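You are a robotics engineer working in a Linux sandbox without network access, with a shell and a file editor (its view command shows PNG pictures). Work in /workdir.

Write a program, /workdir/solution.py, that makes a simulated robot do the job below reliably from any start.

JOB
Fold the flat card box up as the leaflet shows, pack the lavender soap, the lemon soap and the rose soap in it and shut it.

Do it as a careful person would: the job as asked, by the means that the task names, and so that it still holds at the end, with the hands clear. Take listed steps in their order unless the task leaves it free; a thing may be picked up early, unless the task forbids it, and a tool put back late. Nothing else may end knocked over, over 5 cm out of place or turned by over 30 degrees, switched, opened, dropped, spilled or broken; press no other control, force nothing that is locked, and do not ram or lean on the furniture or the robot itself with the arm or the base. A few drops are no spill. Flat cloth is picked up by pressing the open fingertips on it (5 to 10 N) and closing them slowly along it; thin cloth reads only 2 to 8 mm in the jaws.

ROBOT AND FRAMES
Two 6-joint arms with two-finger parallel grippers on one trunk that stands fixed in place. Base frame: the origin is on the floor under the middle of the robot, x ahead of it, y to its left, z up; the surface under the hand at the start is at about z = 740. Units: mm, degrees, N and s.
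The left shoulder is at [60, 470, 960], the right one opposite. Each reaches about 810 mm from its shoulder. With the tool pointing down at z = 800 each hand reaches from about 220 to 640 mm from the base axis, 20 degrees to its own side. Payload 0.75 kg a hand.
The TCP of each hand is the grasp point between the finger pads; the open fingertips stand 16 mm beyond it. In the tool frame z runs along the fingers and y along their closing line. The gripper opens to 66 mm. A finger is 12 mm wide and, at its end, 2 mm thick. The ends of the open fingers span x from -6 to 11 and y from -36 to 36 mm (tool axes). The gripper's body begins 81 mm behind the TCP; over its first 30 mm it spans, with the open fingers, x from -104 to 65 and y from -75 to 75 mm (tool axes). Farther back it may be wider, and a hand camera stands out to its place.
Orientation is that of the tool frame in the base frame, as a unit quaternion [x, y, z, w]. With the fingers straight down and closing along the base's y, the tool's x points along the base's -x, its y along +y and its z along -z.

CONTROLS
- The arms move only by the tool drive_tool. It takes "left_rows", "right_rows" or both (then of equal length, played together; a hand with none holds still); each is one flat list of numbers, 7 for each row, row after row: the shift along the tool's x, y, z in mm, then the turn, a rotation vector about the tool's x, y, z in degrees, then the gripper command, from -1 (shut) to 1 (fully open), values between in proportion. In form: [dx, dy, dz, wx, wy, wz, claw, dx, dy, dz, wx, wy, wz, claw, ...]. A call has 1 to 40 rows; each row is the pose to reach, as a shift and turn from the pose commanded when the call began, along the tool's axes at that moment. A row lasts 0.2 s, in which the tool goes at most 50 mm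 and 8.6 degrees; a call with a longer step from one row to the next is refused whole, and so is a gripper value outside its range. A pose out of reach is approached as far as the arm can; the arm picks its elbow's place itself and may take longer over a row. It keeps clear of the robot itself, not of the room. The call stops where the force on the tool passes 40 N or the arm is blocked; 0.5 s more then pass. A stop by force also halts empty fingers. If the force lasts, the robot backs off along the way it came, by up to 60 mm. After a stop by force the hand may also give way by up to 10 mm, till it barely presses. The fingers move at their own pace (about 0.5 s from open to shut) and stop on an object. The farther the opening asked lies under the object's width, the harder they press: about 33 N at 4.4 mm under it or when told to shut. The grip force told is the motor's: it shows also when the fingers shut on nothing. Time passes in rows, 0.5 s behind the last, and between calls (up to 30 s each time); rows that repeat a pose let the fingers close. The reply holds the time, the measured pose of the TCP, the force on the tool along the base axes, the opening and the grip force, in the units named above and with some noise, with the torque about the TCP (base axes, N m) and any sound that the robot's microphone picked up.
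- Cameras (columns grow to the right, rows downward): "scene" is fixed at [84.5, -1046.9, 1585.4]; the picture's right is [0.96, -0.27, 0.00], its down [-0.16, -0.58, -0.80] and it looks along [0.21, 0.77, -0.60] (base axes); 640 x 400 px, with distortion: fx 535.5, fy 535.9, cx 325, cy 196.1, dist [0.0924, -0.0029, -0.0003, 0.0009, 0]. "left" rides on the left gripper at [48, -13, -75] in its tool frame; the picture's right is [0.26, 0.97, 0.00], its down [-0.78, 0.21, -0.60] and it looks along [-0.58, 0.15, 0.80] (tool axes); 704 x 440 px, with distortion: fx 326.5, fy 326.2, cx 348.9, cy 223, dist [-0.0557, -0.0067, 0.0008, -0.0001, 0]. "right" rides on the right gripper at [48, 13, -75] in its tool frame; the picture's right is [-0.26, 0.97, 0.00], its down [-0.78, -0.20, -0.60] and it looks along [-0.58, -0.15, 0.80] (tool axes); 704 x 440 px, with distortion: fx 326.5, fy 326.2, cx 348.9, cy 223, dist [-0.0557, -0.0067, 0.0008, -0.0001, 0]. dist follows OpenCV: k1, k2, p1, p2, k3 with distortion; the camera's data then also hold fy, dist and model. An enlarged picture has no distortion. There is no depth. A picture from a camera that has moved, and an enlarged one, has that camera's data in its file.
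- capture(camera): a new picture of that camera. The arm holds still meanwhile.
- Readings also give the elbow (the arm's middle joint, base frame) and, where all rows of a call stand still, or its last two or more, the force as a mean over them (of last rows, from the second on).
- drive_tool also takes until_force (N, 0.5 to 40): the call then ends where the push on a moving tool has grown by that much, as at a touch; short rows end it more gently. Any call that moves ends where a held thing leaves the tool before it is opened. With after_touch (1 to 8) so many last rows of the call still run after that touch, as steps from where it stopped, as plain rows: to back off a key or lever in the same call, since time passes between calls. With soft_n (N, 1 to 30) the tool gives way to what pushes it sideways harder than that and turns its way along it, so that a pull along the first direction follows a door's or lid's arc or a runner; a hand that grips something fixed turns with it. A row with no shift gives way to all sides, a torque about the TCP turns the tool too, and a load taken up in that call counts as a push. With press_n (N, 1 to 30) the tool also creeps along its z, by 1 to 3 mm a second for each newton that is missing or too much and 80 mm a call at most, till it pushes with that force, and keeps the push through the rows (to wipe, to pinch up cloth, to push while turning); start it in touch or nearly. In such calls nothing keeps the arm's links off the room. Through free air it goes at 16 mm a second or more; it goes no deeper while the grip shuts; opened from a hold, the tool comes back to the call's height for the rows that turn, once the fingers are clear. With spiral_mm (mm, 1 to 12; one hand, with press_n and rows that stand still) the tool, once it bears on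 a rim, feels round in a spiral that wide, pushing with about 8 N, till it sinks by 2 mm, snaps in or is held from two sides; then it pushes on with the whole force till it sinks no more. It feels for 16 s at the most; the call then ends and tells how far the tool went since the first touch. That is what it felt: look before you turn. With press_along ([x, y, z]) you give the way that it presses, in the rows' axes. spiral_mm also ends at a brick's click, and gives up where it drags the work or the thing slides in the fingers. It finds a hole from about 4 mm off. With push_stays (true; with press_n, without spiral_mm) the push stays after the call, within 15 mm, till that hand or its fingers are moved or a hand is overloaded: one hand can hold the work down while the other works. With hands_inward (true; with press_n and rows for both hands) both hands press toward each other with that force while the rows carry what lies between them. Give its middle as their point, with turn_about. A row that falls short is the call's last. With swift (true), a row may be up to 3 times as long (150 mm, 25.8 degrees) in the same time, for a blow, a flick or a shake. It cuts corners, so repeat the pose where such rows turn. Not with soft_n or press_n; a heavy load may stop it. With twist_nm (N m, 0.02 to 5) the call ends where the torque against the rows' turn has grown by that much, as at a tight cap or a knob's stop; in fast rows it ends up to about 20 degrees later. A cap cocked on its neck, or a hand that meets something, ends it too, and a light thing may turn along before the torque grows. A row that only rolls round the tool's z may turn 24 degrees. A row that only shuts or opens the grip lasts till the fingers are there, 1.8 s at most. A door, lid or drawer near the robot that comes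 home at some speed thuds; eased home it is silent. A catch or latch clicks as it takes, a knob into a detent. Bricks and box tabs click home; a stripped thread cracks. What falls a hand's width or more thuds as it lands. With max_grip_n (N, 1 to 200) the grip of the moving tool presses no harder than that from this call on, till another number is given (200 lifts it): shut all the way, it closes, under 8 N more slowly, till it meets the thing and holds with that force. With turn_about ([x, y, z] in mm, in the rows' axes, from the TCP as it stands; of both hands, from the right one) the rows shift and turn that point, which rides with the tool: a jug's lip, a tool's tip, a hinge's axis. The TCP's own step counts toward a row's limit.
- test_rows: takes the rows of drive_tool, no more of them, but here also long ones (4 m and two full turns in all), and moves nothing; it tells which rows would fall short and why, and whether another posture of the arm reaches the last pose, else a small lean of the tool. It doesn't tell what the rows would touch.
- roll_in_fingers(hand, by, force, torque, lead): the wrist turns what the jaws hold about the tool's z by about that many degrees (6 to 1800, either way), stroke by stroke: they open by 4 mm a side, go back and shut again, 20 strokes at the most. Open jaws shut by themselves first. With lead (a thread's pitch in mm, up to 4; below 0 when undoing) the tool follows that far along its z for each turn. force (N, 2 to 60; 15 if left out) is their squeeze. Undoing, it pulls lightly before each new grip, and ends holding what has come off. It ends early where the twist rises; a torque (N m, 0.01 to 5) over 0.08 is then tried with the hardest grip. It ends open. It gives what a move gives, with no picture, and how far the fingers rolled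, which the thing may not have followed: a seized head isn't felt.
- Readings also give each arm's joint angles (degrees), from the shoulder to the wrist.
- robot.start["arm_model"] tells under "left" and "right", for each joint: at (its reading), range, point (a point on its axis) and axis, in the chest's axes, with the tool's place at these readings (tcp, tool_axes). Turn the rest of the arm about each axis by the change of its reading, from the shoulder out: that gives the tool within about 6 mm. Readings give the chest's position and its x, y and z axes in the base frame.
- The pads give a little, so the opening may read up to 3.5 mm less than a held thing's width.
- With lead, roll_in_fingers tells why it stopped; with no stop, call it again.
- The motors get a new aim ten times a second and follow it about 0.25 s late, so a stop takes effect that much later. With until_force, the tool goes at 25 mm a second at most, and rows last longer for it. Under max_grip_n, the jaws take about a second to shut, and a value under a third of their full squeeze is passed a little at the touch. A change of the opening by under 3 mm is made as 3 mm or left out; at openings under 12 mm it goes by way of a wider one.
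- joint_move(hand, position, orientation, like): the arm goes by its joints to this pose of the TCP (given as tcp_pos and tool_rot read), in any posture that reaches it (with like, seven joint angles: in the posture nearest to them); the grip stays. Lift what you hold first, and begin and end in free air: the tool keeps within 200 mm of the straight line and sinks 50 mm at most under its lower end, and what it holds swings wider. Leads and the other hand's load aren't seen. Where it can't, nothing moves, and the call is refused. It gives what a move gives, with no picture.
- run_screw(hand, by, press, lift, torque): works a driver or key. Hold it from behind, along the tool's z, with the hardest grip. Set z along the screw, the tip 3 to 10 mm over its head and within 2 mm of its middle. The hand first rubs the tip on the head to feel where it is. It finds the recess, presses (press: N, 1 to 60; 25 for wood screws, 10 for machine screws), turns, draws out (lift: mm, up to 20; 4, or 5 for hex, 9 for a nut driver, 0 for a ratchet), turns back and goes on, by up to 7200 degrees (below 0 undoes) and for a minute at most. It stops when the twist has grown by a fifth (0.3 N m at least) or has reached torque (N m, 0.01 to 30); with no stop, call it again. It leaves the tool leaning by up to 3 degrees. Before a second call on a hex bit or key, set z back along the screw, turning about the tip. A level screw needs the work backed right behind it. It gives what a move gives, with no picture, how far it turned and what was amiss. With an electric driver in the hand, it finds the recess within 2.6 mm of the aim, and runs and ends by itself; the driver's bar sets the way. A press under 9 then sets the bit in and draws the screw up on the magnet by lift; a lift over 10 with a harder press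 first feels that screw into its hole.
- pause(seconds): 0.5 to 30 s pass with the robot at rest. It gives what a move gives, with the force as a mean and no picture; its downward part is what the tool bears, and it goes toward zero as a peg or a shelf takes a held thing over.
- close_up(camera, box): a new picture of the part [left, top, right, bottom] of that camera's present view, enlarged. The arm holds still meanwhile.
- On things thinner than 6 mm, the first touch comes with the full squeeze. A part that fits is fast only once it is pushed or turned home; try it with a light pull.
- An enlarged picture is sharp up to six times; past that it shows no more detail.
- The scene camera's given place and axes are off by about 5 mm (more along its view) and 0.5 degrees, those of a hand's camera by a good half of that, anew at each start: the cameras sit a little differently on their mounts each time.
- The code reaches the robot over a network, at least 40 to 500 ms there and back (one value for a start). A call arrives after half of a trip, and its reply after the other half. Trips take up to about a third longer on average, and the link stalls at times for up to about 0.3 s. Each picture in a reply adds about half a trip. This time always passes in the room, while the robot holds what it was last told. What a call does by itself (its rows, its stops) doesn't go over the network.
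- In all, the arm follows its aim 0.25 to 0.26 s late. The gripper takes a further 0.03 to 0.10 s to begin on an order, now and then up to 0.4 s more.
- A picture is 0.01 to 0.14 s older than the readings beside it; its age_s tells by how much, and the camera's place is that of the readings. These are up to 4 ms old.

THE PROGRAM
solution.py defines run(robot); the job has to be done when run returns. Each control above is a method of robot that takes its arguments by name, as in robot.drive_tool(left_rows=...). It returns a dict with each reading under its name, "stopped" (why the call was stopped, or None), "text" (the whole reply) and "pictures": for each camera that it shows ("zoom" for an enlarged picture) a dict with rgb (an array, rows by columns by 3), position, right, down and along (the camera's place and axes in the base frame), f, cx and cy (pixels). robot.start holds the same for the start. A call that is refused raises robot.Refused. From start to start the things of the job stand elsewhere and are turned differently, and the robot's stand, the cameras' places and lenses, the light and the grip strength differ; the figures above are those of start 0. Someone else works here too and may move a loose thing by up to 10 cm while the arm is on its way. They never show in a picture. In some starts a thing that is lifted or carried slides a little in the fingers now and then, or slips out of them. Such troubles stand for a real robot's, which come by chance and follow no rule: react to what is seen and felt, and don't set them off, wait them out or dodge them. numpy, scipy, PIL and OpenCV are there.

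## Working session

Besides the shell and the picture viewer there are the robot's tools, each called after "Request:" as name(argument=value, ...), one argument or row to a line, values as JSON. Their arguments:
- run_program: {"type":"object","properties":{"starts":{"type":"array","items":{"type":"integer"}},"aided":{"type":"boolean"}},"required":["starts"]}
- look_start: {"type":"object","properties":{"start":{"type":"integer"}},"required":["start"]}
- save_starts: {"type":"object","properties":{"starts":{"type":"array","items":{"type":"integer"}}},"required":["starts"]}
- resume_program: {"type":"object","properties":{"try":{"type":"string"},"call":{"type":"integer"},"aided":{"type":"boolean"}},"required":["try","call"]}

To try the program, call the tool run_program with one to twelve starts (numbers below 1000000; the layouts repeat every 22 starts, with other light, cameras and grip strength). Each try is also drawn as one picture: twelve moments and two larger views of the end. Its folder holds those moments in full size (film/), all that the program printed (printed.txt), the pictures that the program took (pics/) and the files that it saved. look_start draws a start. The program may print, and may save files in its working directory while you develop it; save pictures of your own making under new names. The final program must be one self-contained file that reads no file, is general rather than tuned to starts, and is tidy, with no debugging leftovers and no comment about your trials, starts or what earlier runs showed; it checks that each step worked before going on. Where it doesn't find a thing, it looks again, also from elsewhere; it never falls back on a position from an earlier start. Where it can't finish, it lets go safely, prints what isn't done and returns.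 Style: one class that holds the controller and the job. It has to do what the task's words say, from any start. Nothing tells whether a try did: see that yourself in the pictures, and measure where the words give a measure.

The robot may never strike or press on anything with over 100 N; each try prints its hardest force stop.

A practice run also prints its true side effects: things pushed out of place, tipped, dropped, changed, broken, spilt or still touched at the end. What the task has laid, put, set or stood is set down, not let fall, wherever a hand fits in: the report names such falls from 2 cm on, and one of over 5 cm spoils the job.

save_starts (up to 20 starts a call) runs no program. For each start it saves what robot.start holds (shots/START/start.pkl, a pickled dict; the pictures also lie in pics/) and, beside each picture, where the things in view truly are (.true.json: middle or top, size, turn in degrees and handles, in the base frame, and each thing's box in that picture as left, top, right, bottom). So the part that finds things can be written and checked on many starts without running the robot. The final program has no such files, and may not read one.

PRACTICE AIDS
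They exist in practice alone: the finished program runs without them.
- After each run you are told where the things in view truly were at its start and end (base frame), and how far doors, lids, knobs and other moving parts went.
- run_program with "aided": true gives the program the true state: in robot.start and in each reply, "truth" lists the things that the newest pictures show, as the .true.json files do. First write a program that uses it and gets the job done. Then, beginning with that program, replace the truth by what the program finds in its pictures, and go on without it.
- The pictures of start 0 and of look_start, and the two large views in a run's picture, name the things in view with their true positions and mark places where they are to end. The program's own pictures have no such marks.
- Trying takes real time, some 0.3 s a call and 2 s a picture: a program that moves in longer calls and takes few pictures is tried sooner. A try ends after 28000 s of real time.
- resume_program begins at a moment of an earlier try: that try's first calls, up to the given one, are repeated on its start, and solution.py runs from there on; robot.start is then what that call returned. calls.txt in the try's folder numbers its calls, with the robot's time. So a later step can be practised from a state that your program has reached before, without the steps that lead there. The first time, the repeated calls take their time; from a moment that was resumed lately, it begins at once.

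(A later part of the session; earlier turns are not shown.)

```bash
cd /workdir && wc -l src/*.py && cat build.sh
```

```text
  234 src/1_geo.py
  317 src/2_ctl.py
  245 src/3_vis.py
  266 src/4_plan.py
  163 src/5_fold.py
   84 src/6_move.py
  206 src/7_pack.py
   31 src/8_shut.py
  125 src/9_job.py
 1671 total
#!/bin/bash
cd /workdir; cat src/*.py > sol.py; python3 -c "import sol"
```

```bash
cd /workdir && cat src/1_geo.py src/2_ctl.py
```

```text
"""Folds a flat card box as its leaflet shows, packs three soaps in it and shuts it.

Poses are 4 x 4 matrices in mm, angles are in degrees. The box's own frame lies under the middle
of its floor, with y toward the front wall and z up.
"""
import heapq
import re
from collections import namedtuple
from contextlib import suppress
from functools import partial
from itertools import product

import cv2
import numpy as np
from scipy.ndimage import distance_transform_edt, map_coordinates
from scipy.optimize import least_squares
from scipy.spatial.transform import Rotation


def rotation(axis, degrees):
    c, s = np.cos(np.radians(degrees)), np.sin(np.radians(degrees))
    i, j = (axis + 1) % 3, (axis + 2) % 3
    m = np.zeros(np.shape(degrees) + (4, 4))
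    m[..., 3, 3] = m[..., axis, axis] = 1
    m[..., i, i] = m[..., j, j] = c
    m[..., j, i], m[..., i, j] = s, -s
    return m


def rx(degrees):
    return rotation(0, degrees)


def ry(degrees):
    return rotation(1, degrees)


def rz(degrees):
    return rotation(2, degrees)


def shift(x, y, z):
    m = np.eye(4)
    m[:3, 3] = x, y, z
    return m


inv = np.linalg.inv


def apply(pose, points):
    return np.asarray(points, float) @ np.swapaxes(pose[..., :3, :3], -1, -2) + (
        pose[..., None, :3, 3] if np.ndim(points) > 1 else pose[..., :3, 3])


def unit(v):
    return v / (np.linalg.norm(v, axis=-1, keepdims=True) + 1e-9)


def to_vector(pose):
    """A pose as shift and rotation vector."""
    return np.r_[pose[:3, 3], Rotation.from_matrix(pose[:3, :3]).as_rotvec(degrees=True)]


def to_pose(vector):
    pose = shift(*vector[:3])
    pose[:3, :3] = cv2.Rodrigues(np.radians(vector[3:6]))[0]
    return pose


def blend(a, b, t):
    return a @ to_pose(t * to_vector(inv(a) @ b))


def heading(v):
    return np.degrees(np.arctan2(v[..., 1], v[..., 0]))


def pointing(azimuth, tilt, roll):
    """The tool's orientation when it points down, tilted toward an azimuth."""
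    return rz(azimuth) @ ry(180 - tilt) @ rz(roll)


def distance_map(blocked):
    """Each square's distance from the blocked ones, below zero among them."""
    return (distance_transform_edt(~blocked) - distance_transform_edt(blocked)) * CELL


# The arms.
HANDS = ('left', 'right')
OTHER = {'left': 'right', 'right': 'left'}
SIGN = {'left': -1, 'right': 1}
SHOULDER = {'left': np.array([60, 470, 960.]), 'right': np.array([60, -470, 960.])}
UPPER_ARM, FOREARM, WRIST = (59.55, 0, 300), 300, 199.7
JOINT_MIN = np.array([-175, -104, 2, -175, -105, -175.])
JOINT_MAX = np.array([175, 70, 178, 175, 126, 175.])
JOINT_FRICTION = np.array([.23, .75, .55, .2, .2, .4])      # degrees by which a joint trails
JOINT_STIFFNESS = np.array([1.33, 4.3, 3.7, 1.05, 1.25, .5])  # N m per degree
PLATE_FRONT, PLATE_BOTTOM, PLATE_TOP = 171, 773, 833        # the plate that carries the arms
TIP = np.array([2.5, 0, 16.])                               # between the fingertips, tool frame
OPEN = 66.

# Spheres (x, y, z, radius) that fill a finger and the rest of a hand, in the tool frame.
FINGER = np.array([(2.5, 1.5, 12, 4), (-.5, 3.5, 5, 4.5), (5.5, 3.5, 5, 4.5), (-3, 6, -5, 6), (7, 6, -5, 6),
                   (-6, 9, -16, 8), (9, 9, -16, 8), (-10, 12, -28, 10), (12, 12, -28, 10),
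                   (-14, 15, -42, 12), (15, 15, -42, 12), (-17, 16, -58, 13), (17, 16, -58, 13)])
PALM = np.array([(x, y, -90, 18) for x in (-7, 7) for y in (-61, -37, -12, 12, 37, 61)]
                + [(55, -13, -86, 18), (55, 13, -86, 18), (32, 0, -103, 22), (-92, 0, -118, 35),
                   (-52, 0, -122, 24), (-4, -14, -115, 33), (-4, 14, -115, 33)])
CUFF = np.array([(0, 0, z, 38) for z in (-152, -180, -205)])
FINGERS = np.stack([FINGER, FINGER * [1, -1, 1, 1]], 1).reshape(-1, 4)
SLEEVE = np.array([(0, 0, z, 36) for z in range(0, FOREARM, 45)])      # in the forearm's frame
ARM = np.array([(0, 0, 190, 42), (0, 0, 245, 42), (0, 0, 300, 42)])     # in the upper arm's frame
RADII = np.vstack([FINGERS, PALM, CUFF, SLEEVE, ARM])[:, 3]

# The table, and a map of it in small squares.
TABLE, TALLEST, CELL = 740., 280., 5.
MAP = np.stack(np.meshgrid(np.arange(-100, 900, CELL), np.arange(-800, 800, CELL), TABLE, indexing='ij'), -1)[:, :, 0]

# The card: each panel with its parent, its hinge's middle, the heading from the hinge to the
# panel's far edge, and its outline, all as they lie in the flat blank.
CARD = 3.
Panel = namedtuple('Panel', 'parent hinge heading outline')


def both_halves(half):
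    return half + [(-x, y) for x, y in reversed(half)]


def mirrored_pair(name, parent, hinge, head, outline):
    return {name + end: Panel(parent and parent.replace('*', end), (s * hinge[0], hinge[1]),
                              90 + s * (head - 90), [(s * x, y) for x, y in outline[::s]])
            for end, s in (('+', 1), ('-', -1))}


PANELS = {
    'floor': Panel(None, (0, 0), 0, both_halves([(91.5, -96.5), (91.5, 96.5)])),
    **mirrored_pair('side', 'floor', (91.5, 0), 0, [(91.5, -93), (139.2, -93), (139.2, 93), (91.5, 93)]),
    **mirrored_pair('front ear', 'side*', (115, 93), 90,
                    [(94.3, 93), (137.3, 93), (137.3, 133.3), (127.2, 153.2), (94.3, 153.2)]),
    **mirrored_pair('back ear', 'side*', (115, -93.5), -90,
                    [(94.3, -148), (127.3, -148), (137.3, -128), (137.3, -93), (94.3, -93)]),
    'front wall': Panel('floor', (0, 96.5), 90, both_halves([(92.5, 96.5), (92.5, 144.5)])),
    'wall top': Panel('front wall', (0, 144.5), 90, both_halves([(88.7, 144.5), (88.5, 151.5)])),
    'inner wall': Panel('wall top', (0, 151.5), 90, both_halves([
        (88.4, 151.5), (85.9, 197.3), (67.7, 197.3), (66, 200.3), (34, 200.3), (32.3, 197.3)])),
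    'back wall': Panel('floor', (0, -96.5), -90, both_halves([(91.3, -145), (91.3, -96.5)])),
    'lid': Panel('back wall', (0, -145), -90, both_halves([(87.5, -327), (87.5, -145)])),
    **mirrored_pair('wing', 'lid', (87.3, -240), 0,
                    [(87.5, -319.8), (126.7, -304.8), (126.7, -194.5), (121.8, -184), (116.1, -174),
                     (110, -165), (103, -157.2), (95, -151.9), (87.5, -150.3)]),
    'flap': Panel('lid', (0, -327), -90, both_halves([(70.3, -366.6), (81.5, -327)])),
}
NAMES = list(PANELS)
# A hinge's frame has x toward the panel's far edge and y along the crease.
HINGE = {n: shift(*p.hinge, CARD / 2) @ rz(p.heading) for n, p in PANELS.items()}
LOCAL = {n: apply(inv(HINGE[n]), [(x, y, CARD / 2) for x, y in p.outline]) for n, p in PANELS.items()}
LENGTH = {n: LOCAL[n][:, 0].max() for n in NAMES}
EXTENT = np.array([[LOCAL[n].min(0), LOCAL[n].max(0)] for n in NAMES])
LINK = {n: inv(HINGE[p.parent]) @ HINGE[n] for n, p in PANELS.items() if p.parent}
# Panels that hang on one another, and how much each crease bends while the first stays below ELASTIC degrees.
CHAINS = {'front wall': {'front wall': 1, 'wall top': .9, 'inner wall': .85},
          'back wall': {'back wall': 1, 'lid': .85, 'flap': .2}}
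SIDES, WINGS, FRONT = ['side+', 'side-'], ['wing+', 'wing-'], list(CHAINS['front wall'])
EARS = ['front ear+', 'front ear-', 'back ear+', 'back ear-']
LID = ['back wall', 'lid', *WINGS, 'flap']
ELASTIC = 12.
INNER_EDGE = 45.8       # the inner wall's length beside its tabs
SINGLE, DOUBLE = (1, 6), (6.5, 12.5)    # the jaws' opening on one panel and on the rolled front wall
FLOOR_SPOTS = list(product(range(-60, 61, 30), repeat=2))
FLAT_SPOTS = FLOOR_SPOTS + list(product(range(-60, 61, 30), (-120, 120, 165)))


def rim_samples():
    """Points along the panels' edges: panel number, point, direction along the edge and out of it."""
    found = []
    for number, name in enumerate(NAMES):
        for a, b in zip(LOCAL[name], np.roll(LOCAL[name], -1, 0)):
            along = unit(b - a)
            found += [(number, a + along * t, along, np.cross(along, [0, 0, 1]))
                      for t in np.arange(2.5, np.linalg.norm(b - a) - 2, 4)]
    return [np.array(column) for column in zip(*found)]


RIM_PANEL, RIM_POINT, RIM_ALONG, RIM_OUT = rim_samples()

# The soaps: their size, the board's thickness, their places in the box, and the colour of their ends
# against their white band: the hue, as a heading in the plane of red over green and blue over green,
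# how far it may be off, and how much darker (as a logarithm) the ends may be.
SOAP, BOARD, LIFT = np.array([75, 46, 22.]), 10., 65.
SLOTS = [shift(x, y, CARD + SOAP[2]) @ rz(turn) for x, y, turn in (
    (35, -46, 90), (-35, -46, 90), (0, 34, 0), (-35, 40, 90), (35, 40, 90), (0, 40, 90), (0, -46, 90), (0, -40, 0))]
HUES = {'lavender': (58, 28, -.85), 'lemon': (-87, 19, -.5), 'rose': (8, 34, -.55)}

# A picture without distortion, its camera, and its pixels sorted by colour.
View = namedtuple('View', 'rgb lens pose warmth table card')
# A waypoint: the tool's pose, the opening, and the force that the fingertips are to exert.
Way = namedtuple('Way', 'pose gap force', defaults=[(0., 0., 0.)])
# A waypoint in the box's frame, with its speed (none: a rest), the hinges' angles there, the
# direction in which a lag is to be made up by more force, the limit of the jaws' squeeze, the angle
# by which the other hand tips the box forward meanwhile, whether that hand still holds the box, and
# the range in which the jaws' opening has to lie.
Key = namedtuple('Key', 'pose gap force speed angles track squeeze tip held grip',
                 defaults=[(0., 0., 0.), 60., {}, None, 200., 0., True, None])
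# A step: its optional lists of keys, each with the spots to hold the floor at (none: the box is held
# by a wall), the panels that move, and the hinges whose angles are in doubt if it fails.
Step = namedtuple('Step', 'options moving hinges')
# One way of doing a step: the working hand and its keys, and how the other hand holds the card.
Plan = namedtuple('Plan', 'margin hand keys hold pinch hinges', defaults=[0., None, None, None, False, ()])
UP = np.array([0, 0, 1.])


def tip_at(point, orientation, gap=0., finger=0):
    """The tool's pose that puts one fingertip (+1 or -1), or the spot between them, at a point."""
    pose = orientation.copy()
    pose[..., :3, 3] = point - orientation[..., :3, :3] @ (TIP + [0, finger * gap / 2, 0])
    return pose


# Ways to grip a soap, tilted along it and leaning across it, and how awkward each is.
GRIPS, GRIP_EFFORTS = map(np.array, zip(*[
    (rz(end) @ tip_at([0, 0, 6.5 + abs(lean) / 4 - SOAP[2]], rx(lean) @ pointing(0, tilt, flip)), tilt + 3 * abs(lean))
    for tilt, lean, end, flip in product((0, 14, 25, 34), (0, 7, -7, 13, -13), (0, 180), (0, 180))]))
STEEP = GRIPS[GRIP_EFFORTS == 0]


class Trouble(Exception):
    """A step could not be made as planned."""


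class NoPath(Trouble):
    """A hand cannot get to where it is wanted."""


class BoxPacker:
    """The controller of the two arms and the job."""

    def __init__(self, robot):
        self.robot = robot
        self.joints = {}                                    # as read
        self.clicks = 0                                     # heard so far
        self.read(robot.start)
        self.offset = {h: np.zeros(6) for h in HANDS}       # true joint angles less those read
        self.mount0 = {h: inv(self.fk(h, self.joints[h])) @ self.camera_pose(robot.start['pictures'][h])
                       for h in HANDS}
        self.mount = dict(self.mount0)
        self.optics = {h: (self.lens(robot.start['pictures'][h]), robot.start['pictures'][h]['rgb'].shape[1::-1])
                       for h in HANDS}
        self.aim = dict(self.joints)                        # where the joints are wanted
        self.commanded = {h: self.fk(h, self.joints[h]) for h in HANDS}
        self.unsure = set()                                 # hands whose commanded pose a stop has changed
        self.slip = {h: np.zeros(6) for h in HANDS}         # which way each joint moved last
        self.gap = {h: OPEN for h in HANDS}
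        self.force = {h: np.zeros(3) for h in HANDS}
        self.holding = {}                                   # the poses in which hands hold the card
        self.pinching = dict.fromkeys(HANDS, False)         # whether they do so by a wall
        self.box = shift(0, 0, TABLE)
        self.angles = dict.fromkeys(NAMES, 0.)
        self.watched = False                                # whether it was seen since it was last free or worked on
        self.folded = set()                                 # the ears and wings that are done
        self.doubtful = ()                                  # the hinges that are being worked on
        self.top = self.room = self.tall = None             # maps of the distance from the table's edge and things on it
        self.lean = np.zeros(3)                             # how far the leaflet recedes for each mm of height
        self.soaps = {}                                     # the poses of their tops, as last seen
        self.packed = {}                                    # the same in the box's frame, once they lie in it
        self.order = list(HUES)
        self.random = np.random.default_rng(0)

    # ------------------------------------------------------------------ kinematics

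    @staticmethod
    def links(hand, q):
        """The frames of the six joints and of the tool."""
        s = SIGN[hand]
        frames = [shift(*SHOULDER[hand]) @ rz(s * q[..., 0])]
        for step in (ry(q[..., 1]), shift(*UPPER_ARM) @ ry(q[..., 2]), shift(0, 0, FOREARM) @ rz(s * q[..., 3]),
                     ry(q[..., 4]), rz(s * q[..., 5]), shift(0, 0, WRIST)):
            frames.append(frames[-1] @ step)
        return frames

    def fk(self, hand, q):
        return self.links(hand, q)[-1]

    @staticmethod
    def ik(hand, pose):
        """Joint angles with the elbow up and the wrist bent down; NaN where out of reach."""
        s, upper = SIGN[hand], np.linalg.norm(UPPER_ARM)
        wrist = pose[..., :3, 3] - pose[..., :3, 2] * WRIST - SHOULDER[hand]
        cos = ((wrist ** 2).sum(-1) - upper ** 2 - FOREARM ** 2) / (2 * upper * FOREARM)
        bend = np.arccos(np.where(abs(cos) <= 1, cos, np.nan))
        crank = np.arctan2(UPPER_ARM[0], UPPER_ARM[2])
        q2 = np.degrees(np.arctan2(np.hypot(wrist[..., 0], wrist[..., 1]), wrist[..., 2]) - crank
                        - np.arctan2(FOREARM * np.sin(bend), upper + FOREARM * np.cos(bend)))
        q3 = np.degrees(bend + crank)
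        w = ry(-q2 - q3) @ rz(-heading(wrist)) @ pose
        return np.stack([s * heading(wrist), q2, q3, s * heading(w[..., :2, 2]),
                         np.degrees(np.arccos(np.clip(w[..., 2, 2], -1, 1))),
                         s * heading(w[..., 2, :2] * [-1, 1])], -1)

    def yielding(self, hand, q, force):
        """How far the soft joints give under a force that the fingertips exert."""
        frames, s = self.links(hand, q), SIGN[hand]
        axes = np.stack([k * f[..., :3, i] for f, i, k in zip(frames, (2, 1, 1, 2, 1, 2), (s, 1, 1, s, 1, s))], -2)
        arms = apply(frames[-1], TIP)[..., None, :] - np.stack([f[..., :3, 3] for f in frames[:6]], -2)
        return (np.cross(axes, arms) * np.asarray(force)[..., None, :]).sum(-1) / 1000 / JOINT_STIFFNESS

    @staticmethod
    def sag(q):
        return np.array([0, -.43 - np.sin(np.radians(q[1] + 11.2)), -.55, 0, 0, 0])

    def tool(self, hand):
        """Where the tool truly is."""
        return self.fk(hand, self.joints[hand] + self.offset[hand])

    def wanted(self, hand):
        return self.aim[hand] + self.offset[hand]

    # ------------------------------------------------------------------ driving the arms

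    def read(self, reply):
        self.reply = reply
        self.clicks += reply.get('heard', '').count('click')
        for hand in HANDS:
            coarse = np.delete(np.array(reply[hand + '_joint angles'], float), 2)
            pose = shift(*reply[hand + '_tcp_pos'])
            pose[:3, :3] = Rotation.from_quat(reply[hand + '_tool_rot']).as_matrix()
            fine = self.ik(hand, pose)
            self.joints[hand] = fine if abs(fine - coarse).max() < 1 else coarse

    def settle(self, hand, q):
        """Commands true joint angles outright, so that the commanded pose is known again."""
        q = q - self.offset[hand]
        pose = self.fk(hand, q + self.sag(q))
        self.read(self.robot.joint_move(hand=hand, position=list(pose[:3, 3]), like=list(np.insert(q, 2, 0)),
                                        orientation=list(Rotation.from_matrix(pose[:3, :3]).as_quat())))
        self.commanded[hand], self.aim[hand], self.force[hand] = pose, q, np.zeros(3)
        self.slip[hand] = np.clip((q - self.joints[hand]) / JOINT_FRICTION, -1, 1)
        self.unsure.discard(hand)

    def move(self, paths, speed=60., turn=30., **options):
        """Moves each hand in straight lines through its waypoints, all hands in step."""
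        now = {h: Way(self.fk(h, self.wanted(h)), self.gap[h], self.force[h]) for h in paths}
        rows = []
        for k in range(max(map(len, paths.values()))):
            goal = {h: path[min(k, len(path) - 1)] for h, path in paths.items()}
            steps = 1
            for h in paths:
                d = to_vector(inv(now[h].pose) @ goal[h].pose)
                steps = max(steps, 5 * np.linalg.norm(d[:3]) / speed, 5 * np.linalg.norm(d[3:]) / turn,
                            abs(goal[h].gap - now[h].gap) / 20,
                            np.linalg.norm(np.subtract(goal[h].force, now[h].force)) / 2.5)
            for t in np.linspace(0, 1, int(np.ceil(steps - .01)) + 1)[1:]:
                rows.append({h: (self.ik(h, blend(now[h].pose, goal[h].pose, t)),
                                 now[h].gap + t * (goal[h].gap - now[h].gap),
                                 now[h].force + t * np.subtract(goal[h].force, now[h].force)) for h in paths})
            now = goal
        self.play(rows, **options)

    def play(self, rows, **options):
        """Drives through rows of (true joint angles, opening, force), making up for sag, friction and give."""
        hands = list(rows[0])
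        if not all(((q > JOINT_MIN) & (q < JOINT_MAX)).all() for row in rows for q, _, _ in row.values()):
            raise Trouble('a move is out of reach')
        goals = []
        for row in rows:
            goals.append({})
            for h, (true, self.gap[h], self.force[h]) in row.items():
                q = true - self.offset[h]
                self.slip[h] = np.clip(self.slip[h] + (q - self.aim[h]) / .08, -1, 1)
                self.aim[h] = q
                goals[-1][h] = self.fk(h, q + self.sag(q) + JOINT_FRICTION * self.slip[h]
                                       + self.yielding(h, true, self.force[h])), self.gap[h]
        while goals:
            goals = self.drive(goals, options)

    def drive(self, goals, options):
        """Sends as many rows of (commanded pose, opening) as one call takes, and returns the others."""
        hands, last, rows = list(goals[0]), self.commanded, []
        for goal in goals:
            d = np.array([to_vector(inv(last[h]) @ goal[h][0]) for h in hands])
            parts = int(max(np.linalg.norm(d[:, :3], axis=1).max() / 48, np.linalg.norm(d[:, 3:], axis=1).max() / 8.3))
            rows += [{h: (blend(last[h], goal[h][0], t), goal[h][1]) for h in hands}
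                     for t in np.linspace(0, 1, parts + 2)[1:]]
            last = {h: goal[h][0] for h in hands}
        flat = {h + '_rows': [round(float(v), 4) for row in rows[:40] for v in
                              (*to_vector(inv(self.commanded[h]) @ row[h][0]), np.clip(2 * row[h][1] / OPEN - 1, -1, 1))]
                for h in hands}
        self.read(self.robot.drive_tool(**flat, **options))
        why = self.reply['stopped'] or next((v for k, v in self.reply.items() if 'out of reach' in k), None)
        if not why:
            self.commanded.update({h: rows[:40][-1][h][0] for h in hands})
            return rows[40:]
        self.commanded.update({h: self.fk(h, self.joints[h] + .7 * self.sag(self.joints[h])) for h in hands})
        self.unsure.update(hands)
        if slipped := re.search(r'row (\d+).*left the tool', why):
            return rows[int(slipped[1]):] or rows[-1:]
        for h in hands:
            self.aim[h], self.force[h] = self.joints[h], np.zeros(3)
        raise Trouble(why)

    # ------------------------------------------------------------------ keeping clear

    def panel_frames(self, box=None, **angles):
        """Each panel's frame: its hinge's frame, turned with the panel."""
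        angles = {**self.angles, **angles}
        frames = {'floor': (self.box if box is None else box) @ HINGE['floor']}
        for name in NAMES[1:]:
            frames[name] = frames[PANELS[name].parent] @ LINK[name] @ ry(-angles[name])
        return frames

    def spheres(self, hand, q, gap):
        """Centres and radii of spheres that fill an arm: fingers, palm, then the links."""
        frames = self.links(hand, q)
        own = np.vstack([FINGERS, PALM, CUFF])
        spread = np.zeros((len(own), 3))
        spread[:len(FINGERS), 1] = np.sign(FINGERS[:, 1]) / 2
        centres = apply(frames[-1], own[:, :3] + spread * np.asarray(gap)[..., None, None])
        return np.concatenate([centres, apply(frames[2], SLEEVE[:, :3]), apply(frames[1], ARM[:, :3])], -2), RADII

    def off_robot(self, hand, q):
        """How far an arm keeps from the robot's plate and its own shoulder, truly and as the robot reckons."""
        centres, radii = self.spheres(hand, np.array([q, q - self.offset[hand]]), OPEN)
        ahead = centres[..., 0] - PLATE_FRONT
        above = np.maximum(centres[..., 2] - PLATE_TOP, PLATE_BOTTOM - centres[..., 2])
        plate = np.hypot(np.maximum(ahead, 0), np.maximum(above, 0)) + np.minimum(np.maximum(ahead, above), 0)
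        plate[1] -= 4
        shoulder = np.linalg.norm(centres - np.clip(centres, SHOULDER[hand] - 130 * UP, SHOULDER[hand]), axis=-1) - 90
        return (np.minimum(plate, shoulder) - radii).min((0, -1))

    def clearance(self, hand, q, gap, panels=None, tips=0):
        """How far an arm keeps from the robot, the table, things on it and the given panels.

        So many spheres at the fingers' ends may touch the table and the panels."""
        centres, radii = self.spheres(hand, q, gap)
        height = centres[..., 2] - self.box[2, 3]
        room = np.max([self.lookup(self.tall, centres), self.lookup(self.tall, centres - height[..., None] * self.lean),
                       height - TALLEST], axis=0)
        room[..., tips:] = np.minimum(room, height)[..., tips:]
        for pose in self.soaps.values():
            room[..., tips:] = np.minimum(room, self.off_soap(pose, centres))[..., tips:]
        for name, frame in (panels or {}).items():
            local, (low, high) = apply(inv(frame), centres[..., tips:, :]), EXTENT[NAMES.index(name)]
            room[..., tips:] = np.minimum(room[..., tips:], np.linalg.norm(
                local - np.clip(local, low, high), axis=-1) - CARD / 2)
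        return np.minimum((room - radii).min(-1), self.off_robot(hand, q))

    @staticmethod
    def off_soap(top, points):
        return np.linalg.norm(np.maximum(abs(apply(inv(top), points) + SOAP[2] / 2 * UP) - SOAP / 2, 0), axis=-1)

    @staticmethod
    def between(a, b, links_only=False):
        """The room between the spheres of two arms."""
        a, b = a.astype(np.float32), b.astype(np.float32)
        square = (a ** 2).sum(-1)[..., None] + (b ** 2).sum(-1)[..., None, :] - 2 * a @ np.swapaxes(b, -1, -2)
        room = np.sqrt(np.maximum(square, 0)) - (RADII + RADII[:, None]).astype(np.float32)
        if links_only:
            room[..., :len(FINGERS) + len(PALM), :len(FINGERS) + len(PALM)] = np.inf
        return room.min((-1, -2))

    def apart(self, hand, q, gap):
        """How far an arm keeps from the other one."""
        other = OTHER[hand]
        return self.between(self.spheres(hand, q, gap)[0], self.spheres(other, self.wanted(other), self.gap[other])[0])

    @staticmethod
    def ease(q):
        """How far joint angles keep from their limits and from awkward postures, scaled to compare with mm."""
        low, high = np.array([-120, -90, 26, -140, 14, -172]), np.array([120, 68, 172, 140, 122, 172])
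        return np.nan_to_num((np.minimum(q - low, high - q) * [2, 4, 1.5, 1, 1.2, 2]).min(-1), nan=-99)

    def travel(self, hand, way):
        """Takes a free hand to a waypoint by a path in joint space that touches nothing."""
        if hand in self.unsure:
            self.settle(hand, self.wanted(hand))
        panels, start, goal = self.panel_frames(), self.wanted(hand), self.ik(hand, way.pose)

        def room(q, gap):
            return np.minimum(self.clearance(hand, q, gap, panels), self.apart(hand, q, gap))

        if self.gap[hand] != way.gap and room(start, way.gap) < min(12, room(start, self.gap[hand]) - 1):
            gap = self.gap[hand]
        else:
            gap = way.gap
        ends = room(np.array([start, goal]), gap) - 3
        nodes = [start, goal, self.ik(hand, self.park_pose(hand))]
        for q, rise in product((start, goal), (50, 110, 200)):
            nodes.append(self.ik(hand, shift(0, 0, rise) @ self.fk(hand, q)))
        nodes = np.array(nodes)
        nodes = np.vstack([nodes, nodes[self.random.integers(len(nodes), size=120)]
                           + self.random.normal(size=(120, 6)) * [15, 15, 15, 15, 15, 50]])
        usable = (self.ease(nodes) > 0) & (room(nodes, gap) > 20)
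        usable[:2] = True
        nodes = nodes[usable]

        def free(a, b):
            q = np.linspace(nodes[a], nodes[b], int(abs(nodes[a] - nodes[b]).max() / 2) + 3)
            middles = self.fk(hand, q)[:, :3, 3]
            needed = np.min([end + np.linalg.norm(middles - self.fk(hand, nodes[i])[:3, 3], axis=1) / 8
                             for i, end in enumerate(ends)], axis=0)
            return (room(q, gap) > np.minimum(needed, 20)).all()

        def length(a, b):
            return np.linalg.norm((nodes[a] - nodes[b]) * [2, 2, 1.5, 1, 1, 1]) + 10

        queue, seen = [(0., 0., [0])], set()
        while queue:
            _, cost, path = heapq.heappop(queue)
            if path[-1] in seen or len(path) > 1 and not free(*path[-2:]):
                continue
            if path[-1] == 1:
                break
            seen.add(path[-1])
            for n in set(range(len(nodes))) - seen:
                more = cost + length(path[-1], n)
                heapq.heappush(queue, (more + length(n, 1), more, path + [n]))
        else:
            raise NoPath(f'the {hand} hand finds no free path')
        rows = []
        for a, b in zip(nodes[path], nodes[path[1:]]):
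            poses = self.fk(hand, np.linspace(a, b, 11))
            d = np.array([to_vector(step) for step in inv(poses[:-1]) @ poses[1:]])
            steps = max(np.linalg.norm(d[:, :3], axis=1).max() / 4.2, np.linalg.norm(d[:, 3:], axis=1).max() / .75)
            rows += [*np.linspace(a, b, int(steps) + 2)[1:], b]
        self.play([{hand: (q, gap, np.zeros(3))} for q in rows] + [{hand: (goal, way.gap, np.zeros(3))}])

    @staticmethod
    def park_pose(hand):
        return shift(340, -440 * SIGN[hand], 1060) @ pointing(10 * SIGN[hand], 0, 0)

    def park(self, *hands):
        """Takes hands out of the way, the higher one first; a free hand that bars the path goes too."""
        def leave(hand):
            if abs(self.wanted(hand) - self.ik(hand, self.park_pose(hand))).max() > 1:
                self.travel(hand, Way(self.park_pose(hand), self.gap[hand]))

        for hand in sorted(hands, key=lambda hand: -self.tool(hand)[2, 3]):
            try:
                leave(hand)
            except NoPath:
                if OTHER[hand] in self.holding:
                    raise
                leave(OTHER[hand])
                leave(hand)

    @staticmethod
    def lookup(grid, points):
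        """A map's values under points."""
        index = np.moveaxis(np.nan_to_num(points[..., :2] - MAP[0, 0, :2]), -1, 0) / CELL
        return map_coordinates(grid, index, order=1, mode='nearest')
```

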